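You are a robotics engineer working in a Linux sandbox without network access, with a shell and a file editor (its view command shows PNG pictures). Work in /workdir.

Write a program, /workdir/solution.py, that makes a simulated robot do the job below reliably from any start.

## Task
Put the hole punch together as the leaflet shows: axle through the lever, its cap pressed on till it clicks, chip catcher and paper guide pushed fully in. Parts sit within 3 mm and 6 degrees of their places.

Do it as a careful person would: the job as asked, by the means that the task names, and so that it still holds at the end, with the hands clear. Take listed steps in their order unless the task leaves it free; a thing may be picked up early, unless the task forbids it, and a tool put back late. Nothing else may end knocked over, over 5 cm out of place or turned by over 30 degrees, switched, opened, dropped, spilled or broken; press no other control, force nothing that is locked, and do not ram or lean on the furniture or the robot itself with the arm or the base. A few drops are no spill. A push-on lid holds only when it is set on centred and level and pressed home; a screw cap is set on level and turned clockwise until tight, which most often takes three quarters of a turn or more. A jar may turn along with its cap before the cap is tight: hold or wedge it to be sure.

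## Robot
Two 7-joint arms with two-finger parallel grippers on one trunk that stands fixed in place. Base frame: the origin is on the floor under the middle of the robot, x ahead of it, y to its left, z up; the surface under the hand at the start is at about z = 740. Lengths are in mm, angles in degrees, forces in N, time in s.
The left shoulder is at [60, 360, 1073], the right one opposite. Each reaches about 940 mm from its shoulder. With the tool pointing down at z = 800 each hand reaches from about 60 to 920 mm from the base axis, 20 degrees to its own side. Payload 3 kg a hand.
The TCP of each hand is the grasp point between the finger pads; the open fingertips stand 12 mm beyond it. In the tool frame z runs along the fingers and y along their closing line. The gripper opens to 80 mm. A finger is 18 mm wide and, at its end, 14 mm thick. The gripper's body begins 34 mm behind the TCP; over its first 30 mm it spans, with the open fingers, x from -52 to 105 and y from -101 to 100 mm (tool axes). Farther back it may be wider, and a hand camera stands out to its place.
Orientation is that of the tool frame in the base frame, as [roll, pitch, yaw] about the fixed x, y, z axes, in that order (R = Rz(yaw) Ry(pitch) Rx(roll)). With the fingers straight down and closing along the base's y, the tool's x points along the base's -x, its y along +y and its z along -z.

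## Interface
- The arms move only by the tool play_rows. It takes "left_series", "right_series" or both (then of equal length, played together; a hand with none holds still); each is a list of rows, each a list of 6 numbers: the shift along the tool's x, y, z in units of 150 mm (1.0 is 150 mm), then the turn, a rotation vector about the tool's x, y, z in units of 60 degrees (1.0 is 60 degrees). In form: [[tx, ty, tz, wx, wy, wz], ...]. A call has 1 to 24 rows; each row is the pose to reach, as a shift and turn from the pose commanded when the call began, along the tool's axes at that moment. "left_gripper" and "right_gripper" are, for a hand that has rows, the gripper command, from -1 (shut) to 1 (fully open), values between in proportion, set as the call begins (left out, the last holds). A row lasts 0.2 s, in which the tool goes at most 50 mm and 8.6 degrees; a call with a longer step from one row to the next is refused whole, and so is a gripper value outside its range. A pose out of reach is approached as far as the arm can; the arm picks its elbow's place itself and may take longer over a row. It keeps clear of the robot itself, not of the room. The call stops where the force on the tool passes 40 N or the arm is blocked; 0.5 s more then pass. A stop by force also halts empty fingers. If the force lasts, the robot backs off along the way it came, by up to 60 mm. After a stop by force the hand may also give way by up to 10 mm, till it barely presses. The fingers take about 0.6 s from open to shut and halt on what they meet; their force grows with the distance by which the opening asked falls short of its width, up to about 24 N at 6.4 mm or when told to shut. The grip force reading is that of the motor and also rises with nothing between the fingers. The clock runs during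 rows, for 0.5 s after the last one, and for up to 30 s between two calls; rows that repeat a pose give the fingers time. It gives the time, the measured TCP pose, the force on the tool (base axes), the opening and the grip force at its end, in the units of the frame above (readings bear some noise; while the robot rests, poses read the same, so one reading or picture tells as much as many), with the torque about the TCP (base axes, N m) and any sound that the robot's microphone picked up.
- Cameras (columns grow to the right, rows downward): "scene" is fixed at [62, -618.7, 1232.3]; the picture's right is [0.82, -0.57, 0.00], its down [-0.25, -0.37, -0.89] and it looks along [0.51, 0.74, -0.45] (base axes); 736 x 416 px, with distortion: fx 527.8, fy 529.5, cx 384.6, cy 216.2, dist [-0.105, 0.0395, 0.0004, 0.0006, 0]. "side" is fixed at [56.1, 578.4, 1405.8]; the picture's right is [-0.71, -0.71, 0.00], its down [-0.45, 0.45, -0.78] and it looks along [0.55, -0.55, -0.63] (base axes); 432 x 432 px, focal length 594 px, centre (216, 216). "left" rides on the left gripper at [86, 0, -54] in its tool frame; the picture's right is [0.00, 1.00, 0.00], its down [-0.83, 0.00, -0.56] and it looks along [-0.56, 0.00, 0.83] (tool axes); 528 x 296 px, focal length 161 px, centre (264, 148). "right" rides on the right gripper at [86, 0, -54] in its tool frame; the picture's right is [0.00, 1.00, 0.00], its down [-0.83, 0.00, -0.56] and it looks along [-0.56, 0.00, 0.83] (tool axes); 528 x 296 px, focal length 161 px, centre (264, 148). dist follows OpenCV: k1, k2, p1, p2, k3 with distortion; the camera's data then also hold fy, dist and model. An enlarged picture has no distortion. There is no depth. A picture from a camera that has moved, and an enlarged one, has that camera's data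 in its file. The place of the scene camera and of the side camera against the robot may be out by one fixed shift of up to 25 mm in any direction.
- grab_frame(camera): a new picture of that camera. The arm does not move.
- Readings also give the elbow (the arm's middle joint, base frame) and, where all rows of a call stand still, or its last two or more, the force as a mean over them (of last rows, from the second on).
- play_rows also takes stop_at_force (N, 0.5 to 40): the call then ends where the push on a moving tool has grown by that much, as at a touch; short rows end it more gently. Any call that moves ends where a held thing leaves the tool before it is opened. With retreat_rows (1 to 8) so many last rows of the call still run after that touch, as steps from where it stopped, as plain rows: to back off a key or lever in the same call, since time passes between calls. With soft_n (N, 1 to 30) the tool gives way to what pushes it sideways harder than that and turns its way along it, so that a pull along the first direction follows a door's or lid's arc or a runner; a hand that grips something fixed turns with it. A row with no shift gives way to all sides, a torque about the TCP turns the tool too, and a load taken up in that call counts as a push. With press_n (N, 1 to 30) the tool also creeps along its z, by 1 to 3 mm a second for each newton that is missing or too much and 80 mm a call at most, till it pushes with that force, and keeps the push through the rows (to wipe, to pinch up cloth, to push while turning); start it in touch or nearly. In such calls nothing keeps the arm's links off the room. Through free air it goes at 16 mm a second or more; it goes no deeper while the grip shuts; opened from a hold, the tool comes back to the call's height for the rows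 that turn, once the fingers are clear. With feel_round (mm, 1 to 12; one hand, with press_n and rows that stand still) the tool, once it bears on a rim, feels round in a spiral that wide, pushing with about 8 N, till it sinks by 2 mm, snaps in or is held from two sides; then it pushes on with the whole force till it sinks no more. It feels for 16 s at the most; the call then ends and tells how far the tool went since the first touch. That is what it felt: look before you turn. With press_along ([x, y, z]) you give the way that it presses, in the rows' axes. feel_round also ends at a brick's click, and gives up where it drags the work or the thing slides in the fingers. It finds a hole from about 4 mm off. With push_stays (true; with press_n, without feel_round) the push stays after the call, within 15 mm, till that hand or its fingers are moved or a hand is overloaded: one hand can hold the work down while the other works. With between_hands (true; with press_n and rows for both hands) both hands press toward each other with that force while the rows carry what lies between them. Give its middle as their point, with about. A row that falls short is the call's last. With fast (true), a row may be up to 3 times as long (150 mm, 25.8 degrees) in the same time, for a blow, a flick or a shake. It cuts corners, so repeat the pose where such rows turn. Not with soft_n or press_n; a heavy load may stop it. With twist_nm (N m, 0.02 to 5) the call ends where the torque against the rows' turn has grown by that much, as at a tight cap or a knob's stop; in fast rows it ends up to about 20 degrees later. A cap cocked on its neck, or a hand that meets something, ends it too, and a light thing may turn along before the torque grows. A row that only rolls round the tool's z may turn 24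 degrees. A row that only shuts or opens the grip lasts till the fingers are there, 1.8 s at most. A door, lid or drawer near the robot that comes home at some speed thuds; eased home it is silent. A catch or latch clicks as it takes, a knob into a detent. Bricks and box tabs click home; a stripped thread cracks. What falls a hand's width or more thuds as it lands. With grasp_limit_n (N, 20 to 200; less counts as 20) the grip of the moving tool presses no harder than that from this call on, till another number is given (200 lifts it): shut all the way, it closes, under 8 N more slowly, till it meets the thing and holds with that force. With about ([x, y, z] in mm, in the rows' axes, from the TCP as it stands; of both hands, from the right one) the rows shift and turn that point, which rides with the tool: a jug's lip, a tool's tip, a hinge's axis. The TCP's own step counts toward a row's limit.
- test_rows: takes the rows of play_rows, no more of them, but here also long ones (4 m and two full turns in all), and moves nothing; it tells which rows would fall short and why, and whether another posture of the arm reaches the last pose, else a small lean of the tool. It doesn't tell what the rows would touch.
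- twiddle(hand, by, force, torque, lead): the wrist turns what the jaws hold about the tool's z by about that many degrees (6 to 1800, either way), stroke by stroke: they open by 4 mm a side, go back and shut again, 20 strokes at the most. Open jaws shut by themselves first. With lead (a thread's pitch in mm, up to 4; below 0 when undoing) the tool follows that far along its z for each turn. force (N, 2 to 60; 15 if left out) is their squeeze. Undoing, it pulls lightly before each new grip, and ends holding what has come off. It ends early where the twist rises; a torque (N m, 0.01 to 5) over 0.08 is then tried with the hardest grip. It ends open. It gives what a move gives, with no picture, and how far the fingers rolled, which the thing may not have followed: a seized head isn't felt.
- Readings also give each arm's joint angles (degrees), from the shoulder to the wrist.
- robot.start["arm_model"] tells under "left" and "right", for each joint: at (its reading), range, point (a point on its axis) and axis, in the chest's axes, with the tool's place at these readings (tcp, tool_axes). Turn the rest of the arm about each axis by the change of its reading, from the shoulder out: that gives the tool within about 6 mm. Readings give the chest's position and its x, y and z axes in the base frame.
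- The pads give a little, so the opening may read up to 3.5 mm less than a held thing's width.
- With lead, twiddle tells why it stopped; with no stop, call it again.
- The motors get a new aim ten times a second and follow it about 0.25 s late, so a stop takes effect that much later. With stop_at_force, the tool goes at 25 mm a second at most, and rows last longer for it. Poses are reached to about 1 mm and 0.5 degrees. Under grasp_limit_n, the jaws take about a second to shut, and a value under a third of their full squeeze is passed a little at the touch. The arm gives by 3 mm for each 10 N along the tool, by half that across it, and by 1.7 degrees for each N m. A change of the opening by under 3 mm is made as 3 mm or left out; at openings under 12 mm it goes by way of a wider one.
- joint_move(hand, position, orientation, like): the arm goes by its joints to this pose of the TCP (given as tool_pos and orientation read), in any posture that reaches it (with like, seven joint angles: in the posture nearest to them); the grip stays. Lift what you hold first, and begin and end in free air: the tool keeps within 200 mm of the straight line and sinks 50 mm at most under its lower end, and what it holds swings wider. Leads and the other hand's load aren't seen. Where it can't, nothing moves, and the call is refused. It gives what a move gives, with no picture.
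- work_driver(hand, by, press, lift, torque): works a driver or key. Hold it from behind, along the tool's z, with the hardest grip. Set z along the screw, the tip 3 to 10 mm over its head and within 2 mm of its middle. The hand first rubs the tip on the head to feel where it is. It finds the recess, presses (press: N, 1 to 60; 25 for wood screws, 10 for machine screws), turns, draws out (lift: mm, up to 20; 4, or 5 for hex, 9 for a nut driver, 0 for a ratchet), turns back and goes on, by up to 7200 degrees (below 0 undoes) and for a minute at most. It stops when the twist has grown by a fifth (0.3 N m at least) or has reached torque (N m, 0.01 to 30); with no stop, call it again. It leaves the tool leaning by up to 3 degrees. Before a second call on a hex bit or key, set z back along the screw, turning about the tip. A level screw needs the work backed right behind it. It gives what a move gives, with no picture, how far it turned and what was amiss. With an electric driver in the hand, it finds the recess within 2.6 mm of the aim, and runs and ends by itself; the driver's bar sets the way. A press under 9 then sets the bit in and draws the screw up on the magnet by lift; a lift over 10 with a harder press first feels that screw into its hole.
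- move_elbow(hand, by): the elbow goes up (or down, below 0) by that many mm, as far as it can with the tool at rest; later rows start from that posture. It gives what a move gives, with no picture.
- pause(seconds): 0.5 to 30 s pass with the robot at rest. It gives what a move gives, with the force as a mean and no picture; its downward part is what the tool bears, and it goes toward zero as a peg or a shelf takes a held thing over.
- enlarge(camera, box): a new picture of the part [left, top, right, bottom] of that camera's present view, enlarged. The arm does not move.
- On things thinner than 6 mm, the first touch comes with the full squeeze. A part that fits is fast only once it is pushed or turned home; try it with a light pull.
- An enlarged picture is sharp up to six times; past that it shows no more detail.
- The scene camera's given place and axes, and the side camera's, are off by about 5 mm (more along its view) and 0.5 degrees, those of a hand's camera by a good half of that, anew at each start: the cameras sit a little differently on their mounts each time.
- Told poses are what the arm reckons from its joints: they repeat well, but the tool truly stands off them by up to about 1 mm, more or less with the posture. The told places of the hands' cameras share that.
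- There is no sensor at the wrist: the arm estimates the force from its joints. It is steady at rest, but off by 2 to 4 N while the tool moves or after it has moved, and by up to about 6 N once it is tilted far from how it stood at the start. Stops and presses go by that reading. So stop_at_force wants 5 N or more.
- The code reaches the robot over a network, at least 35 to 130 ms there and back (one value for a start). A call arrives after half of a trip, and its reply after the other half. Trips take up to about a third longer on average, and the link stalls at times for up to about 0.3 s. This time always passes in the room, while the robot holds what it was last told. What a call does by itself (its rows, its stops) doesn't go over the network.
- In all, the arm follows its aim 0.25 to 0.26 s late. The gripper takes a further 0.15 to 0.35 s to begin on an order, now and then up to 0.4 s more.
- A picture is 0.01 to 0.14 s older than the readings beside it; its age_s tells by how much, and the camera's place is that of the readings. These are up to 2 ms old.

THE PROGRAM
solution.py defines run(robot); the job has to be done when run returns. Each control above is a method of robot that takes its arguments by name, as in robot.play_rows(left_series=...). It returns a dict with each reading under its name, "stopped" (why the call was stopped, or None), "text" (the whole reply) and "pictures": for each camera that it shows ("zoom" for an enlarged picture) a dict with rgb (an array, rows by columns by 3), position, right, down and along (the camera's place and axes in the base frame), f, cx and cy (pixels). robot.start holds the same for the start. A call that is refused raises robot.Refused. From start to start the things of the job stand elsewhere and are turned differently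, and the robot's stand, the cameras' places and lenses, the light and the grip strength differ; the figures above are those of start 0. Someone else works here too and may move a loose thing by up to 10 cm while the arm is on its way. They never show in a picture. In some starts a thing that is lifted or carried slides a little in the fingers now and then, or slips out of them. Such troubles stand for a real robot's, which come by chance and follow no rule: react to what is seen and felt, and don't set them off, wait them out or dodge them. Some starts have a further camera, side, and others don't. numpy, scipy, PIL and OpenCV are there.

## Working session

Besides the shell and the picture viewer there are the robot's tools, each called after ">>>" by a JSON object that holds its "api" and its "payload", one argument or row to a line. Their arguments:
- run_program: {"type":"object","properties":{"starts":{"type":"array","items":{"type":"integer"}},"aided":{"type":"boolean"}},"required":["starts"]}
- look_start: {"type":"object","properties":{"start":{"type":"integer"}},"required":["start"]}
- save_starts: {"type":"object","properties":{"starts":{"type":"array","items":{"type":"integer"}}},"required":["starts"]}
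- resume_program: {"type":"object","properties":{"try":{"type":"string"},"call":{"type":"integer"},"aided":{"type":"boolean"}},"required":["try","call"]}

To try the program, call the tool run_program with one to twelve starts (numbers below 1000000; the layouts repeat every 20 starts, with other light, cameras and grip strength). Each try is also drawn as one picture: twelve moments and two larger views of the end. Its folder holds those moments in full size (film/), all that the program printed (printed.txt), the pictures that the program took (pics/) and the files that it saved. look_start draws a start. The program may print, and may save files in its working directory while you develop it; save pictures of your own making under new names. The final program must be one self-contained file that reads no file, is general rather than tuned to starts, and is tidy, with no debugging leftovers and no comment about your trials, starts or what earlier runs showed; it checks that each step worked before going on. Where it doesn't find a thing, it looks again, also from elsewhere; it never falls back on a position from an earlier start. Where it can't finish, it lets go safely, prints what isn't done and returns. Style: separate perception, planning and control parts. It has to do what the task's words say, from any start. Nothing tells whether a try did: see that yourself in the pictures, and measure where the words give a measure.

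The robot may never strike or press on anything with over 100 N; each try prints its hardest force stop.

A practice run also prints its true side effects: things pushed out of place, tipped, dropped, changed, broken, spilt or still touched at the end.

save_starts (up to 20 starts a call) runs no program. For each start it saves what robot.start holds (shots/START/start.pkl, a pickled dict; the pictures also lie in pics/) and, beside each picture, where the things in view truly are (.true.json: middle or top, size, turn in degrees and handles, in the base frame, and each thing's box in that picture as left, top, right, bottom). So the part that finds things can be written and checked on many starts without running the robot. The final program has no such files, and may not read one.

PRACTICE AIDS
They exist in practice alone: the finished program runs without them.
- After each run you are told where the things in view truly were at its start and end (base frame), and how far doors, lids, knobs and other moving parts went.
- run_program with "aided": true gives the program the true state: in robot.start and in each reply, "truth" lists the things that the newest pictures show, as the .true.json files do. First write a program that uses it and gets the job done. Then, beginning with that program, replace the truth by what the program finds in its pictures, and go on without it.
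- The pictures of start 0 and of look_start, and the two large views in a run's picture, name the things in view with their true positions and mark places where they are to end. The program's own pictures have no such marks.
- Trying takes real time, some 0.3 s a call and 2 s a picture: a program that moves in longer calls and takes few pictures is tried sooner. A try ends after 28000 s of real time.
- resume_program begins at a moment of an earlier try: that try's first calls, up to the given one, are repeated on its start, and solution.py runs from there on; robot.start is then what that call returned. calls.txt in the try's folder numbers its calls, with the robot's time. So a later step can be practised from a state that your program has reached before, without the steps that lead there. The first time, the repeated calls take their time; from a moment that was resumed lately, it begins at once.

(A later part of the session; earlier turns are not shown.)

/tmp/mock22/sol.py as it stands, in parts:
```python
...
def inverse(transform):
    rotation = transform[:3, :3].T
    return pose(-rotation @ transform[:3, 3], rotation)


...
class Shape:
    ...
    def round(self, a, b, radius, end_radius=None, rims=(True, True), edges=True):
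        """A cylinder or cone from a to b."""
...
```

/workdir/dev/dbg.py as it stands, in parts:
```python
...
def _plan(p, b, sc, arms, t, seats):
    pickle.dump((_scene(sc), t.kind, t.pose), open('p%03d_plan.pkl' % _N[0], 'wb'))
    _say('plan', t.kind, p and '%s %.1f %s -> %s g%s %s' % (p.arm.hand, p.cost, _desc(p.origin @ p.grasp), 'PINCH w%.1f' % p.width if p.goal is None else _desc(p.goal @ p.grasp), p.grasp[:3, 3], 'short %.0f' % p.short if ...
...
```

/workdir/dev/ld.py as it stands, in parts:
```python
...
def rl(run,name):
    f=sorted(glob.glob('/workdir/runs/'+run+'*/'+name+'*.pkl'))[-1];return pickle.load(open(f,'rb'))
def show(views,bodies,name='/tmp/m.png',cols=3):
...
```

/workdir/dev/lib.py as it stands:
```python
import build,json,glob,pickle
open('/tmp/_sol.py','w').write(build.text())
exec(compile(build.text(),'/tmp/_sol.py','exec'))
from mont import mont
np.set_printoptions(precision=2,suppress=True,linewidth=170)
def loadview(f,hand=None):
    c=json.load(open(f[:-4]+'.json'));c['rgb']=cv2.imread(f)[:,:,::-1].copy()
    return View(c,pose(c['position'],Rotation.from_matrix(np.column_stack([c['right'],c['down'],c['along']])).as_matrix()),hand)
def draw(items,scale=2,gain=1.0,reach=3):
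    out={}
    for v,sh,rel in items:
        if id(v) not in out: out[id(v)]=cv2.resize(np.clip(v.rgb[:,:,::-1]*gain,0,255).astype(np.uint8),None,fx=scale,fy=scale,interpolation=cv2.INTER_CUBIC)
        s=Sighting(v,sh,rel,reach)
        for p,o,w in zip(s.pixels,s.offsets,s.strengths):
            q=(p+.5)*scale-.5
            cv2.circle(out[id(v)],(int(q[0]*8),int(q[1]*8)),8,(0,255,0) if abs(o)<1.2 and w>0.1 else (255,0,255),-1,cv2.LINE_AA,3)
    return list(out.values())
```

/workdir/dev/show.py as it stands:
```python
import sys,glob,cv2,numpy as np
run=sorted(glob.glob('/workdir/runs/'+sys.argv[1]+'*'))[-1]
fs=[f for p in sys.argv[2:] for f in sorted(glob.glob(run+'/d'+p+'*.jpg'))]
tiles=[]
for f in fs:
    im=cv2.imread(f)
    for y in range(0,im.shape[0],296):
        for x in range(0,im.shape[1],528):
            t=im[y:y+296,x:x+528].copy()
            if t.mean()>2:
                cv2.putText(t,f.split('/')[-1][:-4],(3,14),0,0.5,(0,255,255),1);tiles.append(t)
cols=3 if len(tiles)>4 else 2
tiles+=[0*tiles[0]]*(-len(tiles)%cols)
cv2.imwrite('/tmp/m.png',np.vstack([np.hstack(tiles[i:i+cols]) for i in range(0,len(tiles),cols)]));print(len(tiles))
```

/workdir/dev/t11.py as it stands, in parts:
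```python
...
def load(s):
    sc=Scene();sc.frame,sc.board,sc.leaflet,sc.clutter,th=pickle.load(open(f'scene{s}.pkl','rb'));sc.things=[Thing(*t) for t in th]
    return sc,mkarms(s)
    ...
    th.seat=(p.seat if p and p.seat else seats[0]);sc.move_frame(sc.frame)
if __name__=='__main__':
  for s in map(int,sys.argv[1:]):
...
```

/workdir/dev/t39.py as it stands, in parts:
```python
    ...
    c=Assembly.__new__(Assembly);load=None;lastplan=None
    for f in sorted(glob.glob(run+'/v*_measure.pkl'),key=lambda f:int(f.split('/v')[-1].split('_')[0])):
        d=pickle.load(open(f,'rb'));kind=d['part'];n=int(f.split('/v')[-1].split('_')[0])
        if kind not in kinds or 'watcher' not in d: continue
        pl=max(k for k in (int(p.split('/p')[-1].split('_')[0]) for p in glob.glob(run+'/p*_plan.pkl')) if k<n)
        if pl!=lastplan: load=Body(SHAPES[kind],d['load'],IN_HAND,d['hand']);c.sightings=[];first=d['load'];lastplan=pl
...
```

>>> {"api": "resume_program", "payload": {
  "try": "026_start146",
  "call": 534,
  "aided": true
}}

```text
start 146: the program ran to its end; ended at 1025 s after 11 calls; force stops 0; side effects: hp axle is still touched; picture: runs/028_start146/film.png
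truly, at the start (base frame, mm): return spring middle [797.0, 128.0, 747.0], turned 92.0 degrees; punch pin middle [515.0, 218.0, 751.0], turned 161.0 degrees; return spring middle [509.0, 153.0, 750.0], turned -175.0 degrees; punch pin middle [545.0, -154.0, 752.0], turned 129.0 degrees; punch lever middle [710.0, 337.0, 771.0], turned -180.0 degrees; lever axle middle [754.0, -41.0, 766.0], turned -180.0 degrees; chip catcher middle [465.0, 92.0, 753.0], turned -86.0 degrees; paper guide middle [522.0, 388.0, 762.0], turned -151.0 degrees; axle cap middle [629.0, -119.0, 761.0], turned 146.0 degrees; punch frame middle [680.0, 135.0, 795.0], turned -90.0 degrees; punch kit board middle [650.0, 135.0, 754.0], turned -90.0 degrees; teal t-shirt middle [612.0, 577.0, 784.0], its own corners (two of the hem, then the upper outer ends) [[620.0, 483.0, 743.0], [594.0, 587.0, 742.0], [741.0, 497.0, 752.0], [553.0, 508.0, 741.0]], the middle of its top edge [644.0, 687.0, 744.0], 12% lying open
truly, at the end (base frame, mm): return spring middle [696.0, 188.0, 803.0], turned 11.0 degrees; punch pin middle [706.0, 109.0, 799.0], turned 132.0 degrees; return spring middle [706.0, 110.0, 803.0], turned -149.0 degrees; punch lever middle [679.0, 146.0, 837.0], turned -83.0 degrees; lever axle middle [752.0, 21.0, 825.0], turned 165.0 degrees; chip catcher middle [465.0, 92.0, 753.0], turned -86.0 degrees; paper guide middle [522.0, 388.0, 762.0], turned -151.0 degrees; axle cap middle [629.0, -118.0, 761.0], turned 146.0 degrees; punch frame middle [686.0, 147.0, 795.0], turned -83.0 degrees; hole punch leaflet middle [935.0, 71.0, 873.0], turned -85.0 degrees; punch kit board middle [650.0, 136.0, 754.0], turned -90.0 degrees
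[754.3 -68.3 833.6] [('lever axle', [749.0, 4.0, 825.0], 158.0), ('punch frame', [683.0, 141.0, 795.0], -86.0)]
0 [ 0.5  6.4 -0.4] [-1.0, -0.8, -1.0] [-0.09, 0.01, -0.22] None 
1 [ 0.6  7.  -1. ] [-3.9, -7.2, 0.7] [-0.01, -0.17, 0.03] None [('lever axle', [750.0, 10.0, 825.0], 169.0), ('punch frame', [683.0, 141.0, 795.0], -86.0)]
2 [ 0.8  9.3 -0.3] [-1.0, -7.2, -0.2] [0.04, 0.03, -0.02] None 
3 [ 1.1 11.6 -0.4] [-0.5, -6.5, -0.9] [-0.1, -0.08, -0.17] None [('lever axle', [751.0, 15.0, 825.0], 168.0), ('punch frame', [685.0, 144.0, 795.0], -85.0)]
4 [ 0.9 14.3 -0.4] [0.8, -6.3, 0.2] [-0.11, -0.1, -0.24] None 
5 [ 0.7 17.1  0. ] [0.6, -6.7, -0.9] [-0.05, -0.08, -0.26] None [('lever axle', [752.0, 21.0, 825.0], 165.0), ('punch frame', [686.0, 147.0, 795.0], -83.0)]
```

```bash
cd /workdir/dev; export OMP_NUM_THREADS=1 OPENBLAS_NUM_THREADS=1; python3 show.py 026_start146 408 522; grep "face left" ../runs/026_start146/trace.txt | awk -F'[[|]' '$2>398 && $2<545' | cut -c1-150
```

```text
12
[403|1356]   face left [ 587   69 1002] lean28@-1 yaw-0 q[ 28   6   1 129 -34  23  58] d[-5  1  0] gap 77
[406|1362]   face left [771 129 923] lean34@-120 yaw60 q[ 7 56  6 56 27 81 64] d[0 0 0] gap 136
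[423|1397]   face left [ 588   72 1002] lean28@-0 yaw-0 q[ 32   6  -4 129 -34  23  58] d[-9  2 -1] gap 77
[426|1406]   face left [770 129 922] lean34@-120 yaw60 q[ 7 56  5 56 28 81 63] d[-1  1  0] gap 136
[444|1444]   face left [ 589   73 1001] lean28@-0 yaw-0 q[ 33   6  -5 129 -34  23  57] d[-10   2  -1] gap 81
[447|1451]   face left [774 132 923] lean34@-120 yaw60 q[ 7 56  5 55 28 82 63] d[-2  1 -1] gap 139
[491|1554]   face left [728 176 954] lean13@-159 yaw-160 q[  -6   42   27   76  -10   76 -140] d[ 23 -15   8] gap 520
[494|1559]   face left [712 165 956] lean2@157 yaw-20 q[14 30  3 92 -2 59 -2] d[ 3 -2  1] gap 464
[517|1610]   face left [ 594   78 1001] lean28@-0 yaw-0 q[ 10   7  18 128 -38  24  59] d[13 -3  2] gap 70
[520|1617]   face left [779 137 923] lean34@-120 yaw60 q[-1 60 21 53 14 81 68] d[ 14 -12   4] gap 137
[539|1652]   face left [ 594   79 1000] lean28@-0 yaw0 q[ 13   7  14 129 -37  24  59] d[10 -2  2] gap 68
[542|1659]   face left [778 136 923] lean34@-121 yaw60 q[ 0 59 19 52 16 82 67] d[ 12 -10   3] gap 129
```

View /tmp/m.png

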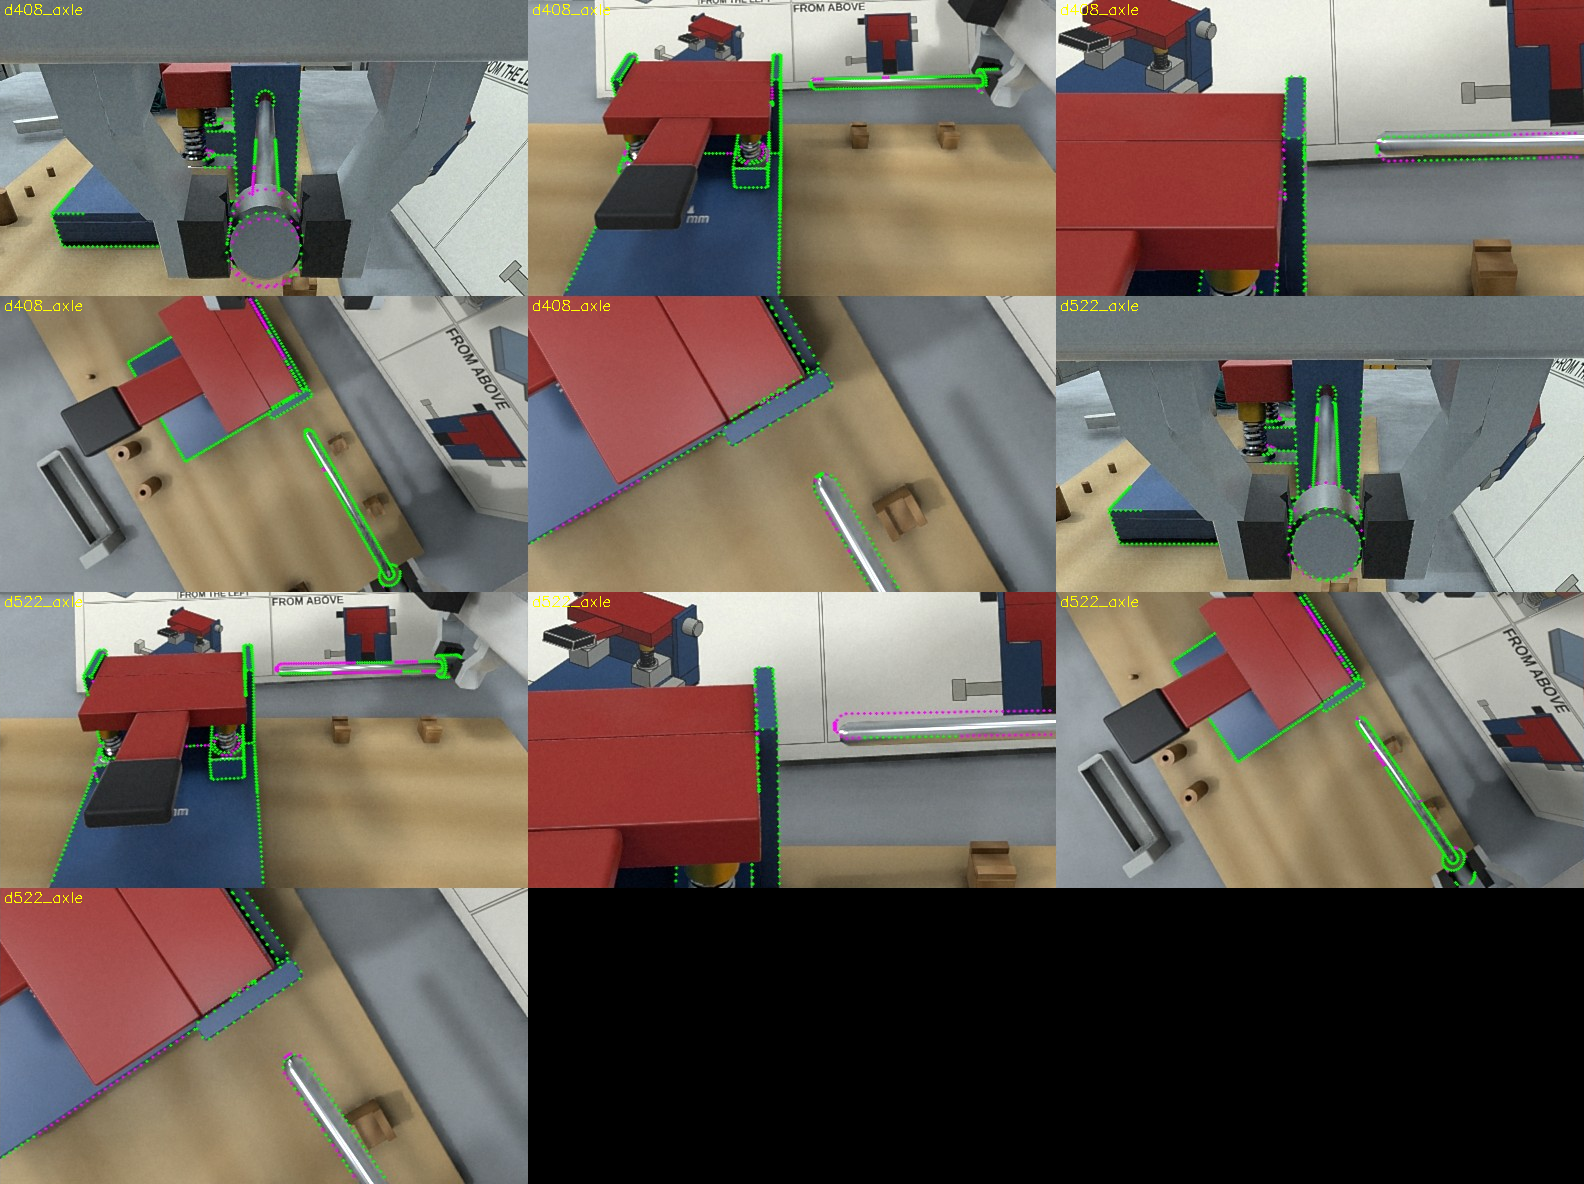

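```bash
cd /workdir/dev; export OMP_NUM_THREADS=1 OPENBLAS_NUM_THREADS=1; cat > t48.py <<'E'
# per grasp: tip offset (frame axes) of the prior and of each measure against the pose that went in
from ld import *
import re,sys
def grasps(pattern,kinds):
  for run in sorted(glob.glob('/workdir/runs/'+pattern)):
    num=lambda f,c:int(f.split('/'+c)[-1].split('_')[0])
    plans=sorted(num(p,'p') for p in glob.glob(run+'/p*_plan.pkl'))
    G={}
    for f in sorted(glob.glob(run+'/v*_measure.pkl'),key=lambda f:num(f,'v')):
        d=pickle.load(open(f,'rb'));n=num(f,'v')
        if d['part'] in kinds and 'watcher' in d: G.setdefault(max(k for k in plans if k<n),[]).append((n,d))
    yield from ((run,g) for g in G.values())
def tip(d,load): return (inverse(d['frame'])@d['views'][0]['tools'][d['hand']]@load)[:3,3]
if __name__=='__main__':
  for run,g in grasps('02[3-6]*',sys.argv[1].split(',')):
    n,last=g[-1];ok=len(g)>2 and last['again'] and g[-2][1]['again']
    print(run[-3:],n,last['part'][:3],'in ' if ok else 'OUT',' '.join(('%s'%(tip(last,d['load'])-tip(last,last['load'])).round(1)).replace('  ',' ').replace('[ ','[') for i,(n,d) in enumerate(g) if i==0 or not g[i-1][1]['again']))
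E
python3 t48.py axle;python3 t48.py catcher,guide | sort -k3,3 -s
```

```text
116 373 axl in  [0. -2.2 -1.5] [0.1 -3.8 -0.1]
119 436 axl in  [-2.9 3. -2.1] [0. 0. 0.]
120 444 axl OUT [1.7 -0.4 15. ] [0.1 -0.9 14.9] [0.7 -1.2 13.5] [0. 0. 0.]
122 375 axl in  [0.6 -0.1 0. ] [-0. -0. 0.]
121 421 axl in  [-0.2 1. -1. ] [0. 0. 0.]
123 397 axl in  [-1.1 0.2 1.4] [0. -0. -0.]
126 695 axl in  [1. -0.5 0.8] [-0. -0. -0.]
134 421 axl in  [-0.7 0.1 -0.7] [0. -0. -0.]
123 389 axl in  [0.8 2.3 -0.5] [-0. -0. -0.]
128 483 axl in  [-0.3 2.6 -1.9] [0. -0. -0.1]
154 420 axl in  [-0.6 4.7 -0.6] [-0.  1.2 4.9] [0. 0. 0.]
145 405 axl in  [-0.1 4.4 -3.4] [0. 0. -0.]
146 458 axl OUT [-1.3 3.9 -4.4] [-1.1 -1.9 -5.7] [-0.7 -2. -7.2] [0. 0. 0.]
146 562 axl in  [-0.7 2.4 2.2] [-0.6 1.4 6.2] [0. -0. -0.1]
147 446 axl in  [-0.  1.1 2.4] [-0. 0. 0.]
149 396 axl in  [-1.1 2.4 -2.8] [0. -0. -0.]
151 560 axl in  [0.1 4.5 -3.4] [0. 0. -0.]
152 373 axl in  [-0.1 1.2 -0.9] [0. 0. -0.]
153 432 axl in  [-0.9 4.8 -4.6] [0. -0. 0.]
158 476 axl in  [-1.  0.8 -1.9] [-0.2 -1.7 4.5] [0.2 -2.7 4.7]
116 483 cat OUT [0. 0. 0.]
116 613 cat in  [-0. -0.7 1.4] [0.1 -0.9 0. ] [-0. -0. -0.2]
119 543 cat in  [0.6 0. 0.8] [-0. -0. -0.2]
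122 519 cat in  [-2.9 -4.5 -17.9] [-2.  -2.5 -12.9] [-0. -0. -0.1]
121 526 cat in  [-1.1 -0.2 -0.8] [0. -0. -0.1]
134 554 cat in  [0.7 -1.1 -0.2] [0. -0. -0.]
123 555 cat in  [0.4 -1.4 -1.1] [0. 0. 0.3]
128 647 cat in  [0.8 -0.5 0.1] [-1.3 0.3 -0.2] [-0.3 -0. -0.3] [-0. 0. -0.]
154 551 cat in  [-0.6 0.5 1.5] [-0.1 0.5 1. ] [0. -0. -0.1]
145 534 cat OUT [-0. -0.9 -3.5] [-0.4 0.2 2.7] [-0.  0.2 3.5] [0. 0. 0.]
145 612 cat in  [0.4 -0.3 -0.9] [0. 0. 0.1]
147 573 cat in  [-1.  0.9 1.2] [-0.  2.3 1.5] [0. -0. -0.2]
149 503 cat in  [0.7 -1.5 1.3] [-0. 0. 0.]
151 689 cat in  [0.3 -0.2 -2.2] [0.5 -0.9 -4.3] [0. 0. 0.]
152 518 cat in  [-0.2 0.6 0.3] [-0. -0. -0.1]
153 591 cat in  [-0.1 0.9 -0.1] [-0.1 1. -0.3] [0. -0. -0.]
158 584 cat in  [-0.5 0.6 6.1] [-0. -0. -0.1]
116 701 gui in  [-0.1 0.  3.4] [0. 0. 0.]
119 633 gui in  [0.8 -2.3 -0.4] [-0. 0. -0.]
122 614 gui in  [0. -1.5 9.5] [0.3 -0.8 3.4]
121 640 gui in  [0.3 -2.1 -1.4] [-0.  0. -0.1]
123 668 gui in  [-0.8 -1.1 0.4] [-0.  0. -0.1]
128 758 gui in  [0.3 0.8 -1.1] [-0. -0.  0.1]
154 668 gui in  [0.3 -2.4 -0.8] [-0. 0. -0.]
145 739 gui in  [-0.1 0.3 0. ] [-0. -0.  0.1]
147 661 gui in  [-0.3 2.6 1.5] [-0.  0. -0.1]
149 589 gui in  [-0.3 -2.6 -1.4] [0.  0. -0.1]
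151 780 gui in  [-0.1 -1.2 -1.1] [-0. 0. -0.]
152 632 gui in  [0.3 -0.9 0.5] [-0.2 -3.7 0.4] [-0. 0. -0.]
153 678 gui in  [0.7 0.7 0.2] [0. 0. -0.]
158 699 gui in  [0. -1. -1.] [0.  0. -0.1]
```

```bash
cd /workdir/runs; for r in 026_start153 026_start151 026_start145 026_start152 026_start149 026_start147; do echo == $r; awk '/inspect axle/{p=1} p{print} /examine axle/{p=0}' $r/trace.txt | grep "inspect\|plan\|shut\|measure\|call right {'stop\|share axle\|share frame" | sed 's/  */ /g; s/\[ /[/g' | cut -c1-170 | awk '/share frame/{if(n++>0)next}1'; done; cd ../dev; python3 show.py 026_start153 414
```

```text
== 026_start153
[395|1269] inspect axle True [805.98 -142.16 764.39] axis [-0. -1. -0.01] share 0.43
[395|1270] plan axle right 1.2 [806 -215 766] lean1@90 yaw90 -> [789 -41 829] lean0@90 yaw90 g[147.2 0. 2. ] short 0
[398|1277] share axle 0.38 102 [804.62 -61.7 765.14 0.45 0.45 -89.82]
[403|1282] shut right 16.8 44.5
[414|1302] share frame 0.46 849 [731.31 36.22 748.68 0.01 -0.01 -0.51]
[414|1306] measure dframe [-0.75 2.62 1.14 -0.04 -0.02 0.04] dload [4.74 0.36 -5.63 4.81 0.42 0.39] part [58.03 -86.07 82.27 -0. -1. 0.01] 0.34
[423|1318] measure dframe [-0.38 0.07 -0.14 0. -0.01 -0.11] dload [-0. -0. -0. -0. 0.01 -0. ] part [57.52 -66.13 78.6 -0. -1. 0. ] 0.38
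[432|1333] measure dframe [-0.12 -0.15 -0.02 -0. -0.01 -0.04] dload [-0. -0. -0. -0. 0.01 -0. ] part [57.15 -45.05 78.65 0. -1. 0. ] 0.11
[442|1373] call right {'stop_at_force': 17} stopped: None [] [786.9 -38.7 825. ] F [2.1 -3.4 2.2] Fo [1.9 -1.4 0.7] w 16.8
[443|1384] call right {'stop_at_force': 18} stopped: stopped in row 17 [] [788.5 -35. 824.9] F [-0.6 -3. 2.6] Fo [0.9 0.6 -0.2] w 16.8
[451|1408] share axle 0.40 100 [787.85 108.53 827.99 0.15 0.2 -89.76]
== 026_start151
[523|1557] inspect axle True [705.14 -191.71 763.68] axis [-0. -1. 0.] share 0.42
[523|1558] plan axle right 2.8 [703 -264 770] lean18@-1 yaw90 -> [688 -88 833] lean0@91 yaw91 g[147.2 0. 6. ] short 0
[527|1566] share axle 0.40 111 [704.96 -112.76 763.33 13.91 -14.34 -89.19]
[532|1572] shut right 16.8 26.1
[542|1592] share frame 0.44 1027 [630.1 -13.72 748.07 0.03 0.07 0.29]
[542|1595] measure dframe [0.04 0.38 0.47 0. 0.06 -0.3 ] dload [4.44 -0.41 -4.14 -1.25 0.3 -0.12] part [56.94 -82.73 81.29 0.01 -1. 0.01] 0.32
[551|1608] measure dframe [-0.22 0.49 -0.31 0.01 0. -0. ] dload [0. 0. -0.01 -0. -0.01 -0. ] part [57.04 -66.98 78.09 0. -1. 0.01] 0.37
[560|1624] measure dframe [-0.12 -0.14 0.05 0. 0.02 0. ] dload [-3.28 -0.07 1.57 0.06 -0.86 -0.01] part [56.81 -42.11 79.35 0. -1. -0.01] 0.28
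[571|1697] call right {'stop_at_force': 17} stopped: None [] [687.4 -92.3 830.7] F [2.3 -0.4 -0.7] Fo [0.9 1.5 -1.6] w 16.8
[572|1715] call right {'stop_at_force': 18} stopped: stopped in row 24 [] [687.8 -84.6 831. ] F [-0.1 -1.3 0.8] Fo [2.4 2.5 -1.5] w 16.8
[580|1735] share axle 0.44 116 [686.26 59.05 827.12 -0.04 0. -89.32]
== 026_start145
[367|1133] inspect axle True [705.49 -142.04 763.99] axis [0. -1. -0.] share 0.40
[367|1134] plan axle right 1.1 [706 -215 766] lean0@90 yaw90 -> [689 -39 829] lean0@90 yaw90 g[147.2 0. 2. ] short 0
[370|1141] share axle 0.42 115 [704.29 -62.16 764.05 0.03 0.03 -89.87]
[375|1146] shut right 17.2 29.0
[387|1172] share frame 0.47 743 [630.39 36.53 748.87 0.04 -0.05 0.01]
[387|1176] measure dframe [-1.29 1.25 1.18 0.02 -0.12 -0.04] dload [4.35 0.11 -4.05 0.07 0.25 0.1 ] part [58.39 -83.41 81.68 -0. -1. 0. ] 0.32
[396|1188] measure dframe [0.28 -0.15 -0.14 0.01 0.02 0.02] dload [0. 0. 0. 0. -0. -0.] part [57.71 -66.16 78.21 -0. -1. 0.01] 0.38
[405|1203] measure dframe [-0.03 -0.24 -0.16 -0. 0.02 -0.03] dload [-0. -0. 0. -0. 0. -0.] part [57.26 -44.61 80.16 -0. -1. -0. ] 0.09
[415|1232] call right {'stop_at_force': 17} stopped: None [] [687.5 -39. 825.7] F [0.3 -1.2 -0.2] Fo [3.2 0. -0.5] w 17.2
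[416|1241] call right {'stop_at_force': 18} stopped: stopped in row 18 [] [687.2 -34.5 825.7] F [-0.8 -3.1 1.7] Fo [2.6 1.3 -0.6] w 17.2
[424|1263] share axle 0.40 77 [687.64 109.38 827.36 0.08 0.09 -90.05]
== 026_start152
[336|1077] inspect axle True [704.7 -241.62 765.45] axis [0. -1. 0.] share 0.41
[336|1078] plan axle right 1.1 [705 -314 768] lean0@-90 yaw90 -> [687 -139 829] lean0@90 yaw90 g[147.2 0. 2. ] short 0
[339|1087] share axle 0.42 116 [703.96 -163.68 765.24 -0.13 -0.13 -89.85]
[344|1093] shut right 16.8 37.6
[355|1119] share frame 0.43 932 [629.48 -62.48 748.63 -0.02 0.16 0.2 ]
[355|1125] measure dframe [-0.58 2.17 0.88 -0.07 0.24 0.2 ] dload [1.2 -0.08 -1.2 0.03 0.14 0.02] part [56.03 -81.94 79.03 -0. -1. 0. ] 0.27
[364|1139] measure dframe [-0.05 0.49 0.03 0. 0.02 0.07] dload [0. -0. -0. 0. -0.01 -0. ] part [57.43 -66.91 80.66 -0. -1. -0.01] 0.41
[373|1151] measure dframe [0.1 -0.52 0.03 0.02 0. -0.11] dload [-0. -0. -0. 0. -0. -0.] part [57.05 -44.54 78.76 -0. -1. 0. ] 0.13
[384|1208] call right {'stop_at_force': 17} stopped: None [] [687.3 -142.6 828.4] F [-0.1 0. -1.3] Fo [-1.6 1.7 2.6] w 16.8
[385|1218] call right {'stop_at_force': 18} stopped: stopped in row 21 [] [686.8 -136.6 828.6] F [0. -3.1 -2.2] Fo [-2.2 1.7 -0.4] w 16.8
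[393|1238] share axle 0.41 97 [686.4 9.63 828.02 0.18 0.22 -89.84]
== 026_start149
[358|1137] inspect axle True [705.75 -141.73 764.26] axis [-0.01 -1. -0.01] share 0.42
[358|1138] plan axle right 1.1 [705 -214 766] lean0@90 yaw90 -> [684 -36 829] lean0@88 yaw88 g[147.2 0. 2. ] short 0
[361|1145] share axle 0.42 115 [704.9 -61.95 764.62 0.21 0.21 -90.03]
[366|1151] shut right 17.1 31.8
[378|1176] share frame 0.47 975 [629.83 41.54 748.55 -0. 0. -2.15]
[378|1179] measure dframe [-0.87 0.62 0.8 -0.03 -0.04 0.14] dload [2.37 0.34 -3.31 4.98 0.23 0.49] part [58.9 -81.66 80.86 -0.01 -1. 0. ] 0.34
[387|1190] measure dframe [0.07 -0.04 -0.34 -0. 0.01 -0.08] dload [-0. -0. -0. -0. -0. -0.] part [56.46 -66.33 79.33 0. -1. 0. ] 0.34
[396|1205] measure dframe [-0.02 0.02 0.04 -0. 0.02 -0.09] dload [0. -0. 0. -0. -0.01 -0. ] part [56.92 -45.4 78.42 -0. -1. 0. ] 0.10
[406|1243] call right {'stop_at_force': 17} stopped: None [] [683.6 -38.5 826. ] F [0.5 -2.3 -0.9] Fo [0.1 -1.8 0.2] w 17.1
[407|1255] call right {'stop_at_force': 18} stopped: stopped in row 22 [] [684.6 -33.2 826.4] F [0.1 -2.1 -0.4] Fo [0. 0.1 -0.2] w 17.1
[415|1273] share axle 0.34 88 [690.41 110.47 827.83 -0.17 -0.23 -92.33]
== 026_start147
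[413|1251] inspect axle True [755.55 -139.55 768.05] axis [-0. -1. -0.01] share 0.36
[413|1253] plan axle right 1.3 [755 -214 774] lean12@90 yaw90 -> [739 -40 834] lean11@91 yaw91 g[149.2 0. 7. ] short 0
[417|1259] share axle 0.35 87 [754.01 -64.95 768.88 0.5 0.5 -89.77]
[422|1266] shut right 16.9 22.3
[433|1286] share frame 0.45 923 [679.93 37.77 748.73 -0. 0.1 0.49]
[433|1290] measure dframe [-1.74 1.96 0.73 0.03 0.11 0.03] dload [1.05 -0.09 -0.12 0.08 0.87 -0.04] part [59.12 -81.47 75.64 -0. -1. 0.02] 0.30
[441|1302] measure dframe [-0.35 -0.15 0.11 0.01 0. -0. ] dload [-0. 0. 0. 0. 0. 0.] part [57.26 -66.33 79.15 -0. -1. -0. ] 0.40
[446|1309] measure dframe [-0.22 -0.22 0.05 0.01 0.01 0.08] dload [-0. 0. -0. 0. 0.01 0.01] part [57.44 -45.27 79.19 -0. -1. -0. ] 0.31
[454|1341] call right {'stop_at_force': 17} stopped: None [] [737.3 -43.3 834.3] F [2.9 -2.9 -0.9] Fo [-0.6 -0.4 -1.1] w 17.2
[455|1359] call right {'stop_at_force': 18} stopped: None [] [737.4 -34.8 834.7] F [-1.8 -18. 1.3] Fo [-0.9 14.6 -0.8] w 17.2
[464|1392] share axle 0.43 106 [737.87 108.74 827.48 0.03 0.13 -89.98]
6
```

View /tmp/m.png

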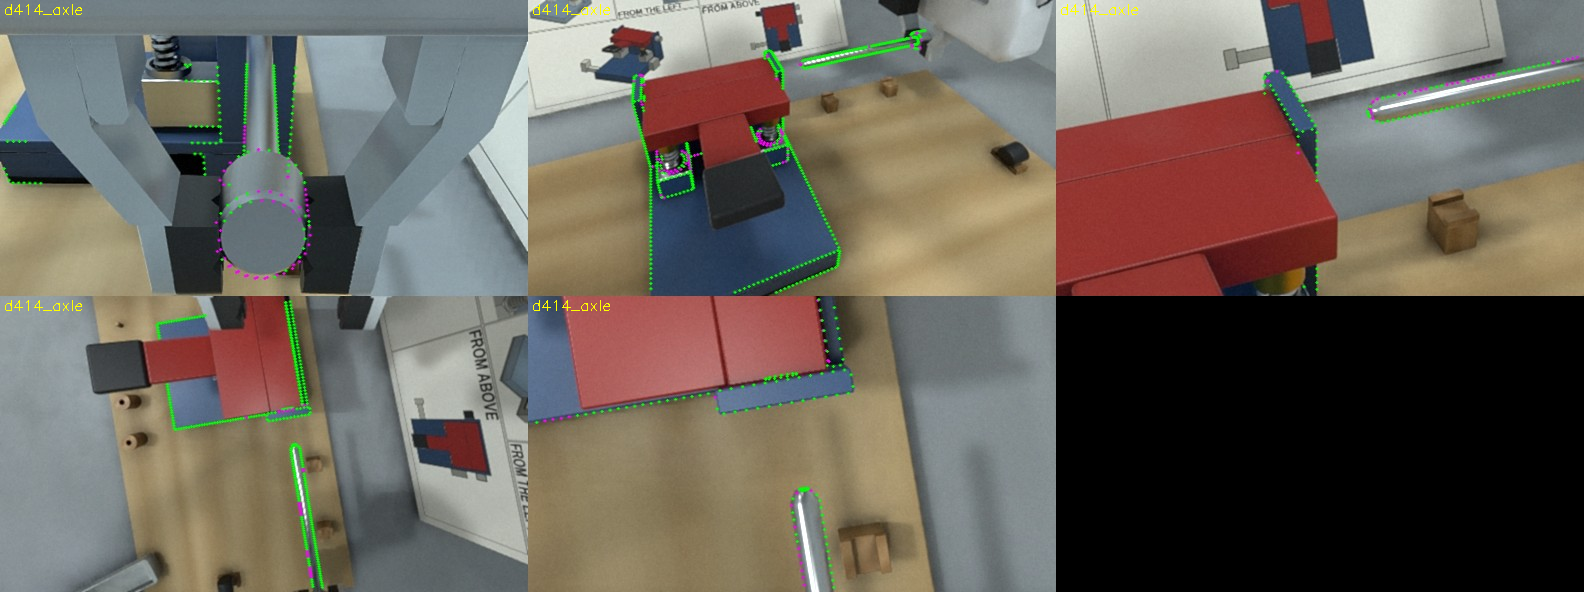

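```bash
cd /workdir/dev; ls; wc -l src/*.py
```

```text
base0.py
build.py
cam.py
cmp.py
dbg.py
dimfit.py
ed.py
goodsprings.pkl
ld.py
lib.py
mk.py
mkdata.py
mock.py
mont.py
p1.py
p2.py
parts_dev.py
rs.py
scene22.pkl
scene23.pkl
scene25.pkl
scene26.pkl
scene32.pkl
scene34.pkl
scene35.pkl
scene36.pkl
scene37.pkl
scene38.pkl
show.py
src
src_bak1
src_bak2
src_bak3
src_bak4
src_bak5
src_bak6
src_bak7
src_bak8
src_bak9
survey.pkl
t1.py
t10.py
t11.py
t12.py
t13.py
t14.py
t15.py
t2.py
t20.py
t21.py
t22.py
t23.py
t24.py
t25.py
t26.py
t3.py
t30.py
t31.py
t32.py
t33.py
t34.py
t35.py
t36.py
t37.py
t38.py
t39.py
t4.py
t40.py
t41.py
t42.py
t43.py
t44.py
t45.py
t46.py
t47.py
t48.py
t5.py
t6.py
t7.py
t8.py
t9.py
tf
tr.py
x1.py
x2.py
   107 src/00_geometry.py
   150 src/10_shapes.py
   170 src/12_parts.py
   385 src/20_edges.py
    58 src/21_camera.py
   123 src/22_scene.py
   337 src/24_search.py
    85 src/30_kinematics.py
    90 src/32_clearance.py
   266 src/34_grasps.py
   122 src/36_routes.py
   155 src/40_arm.py
   173 src/50_cell.py
   383 src/60_job.py
  2604 total
```

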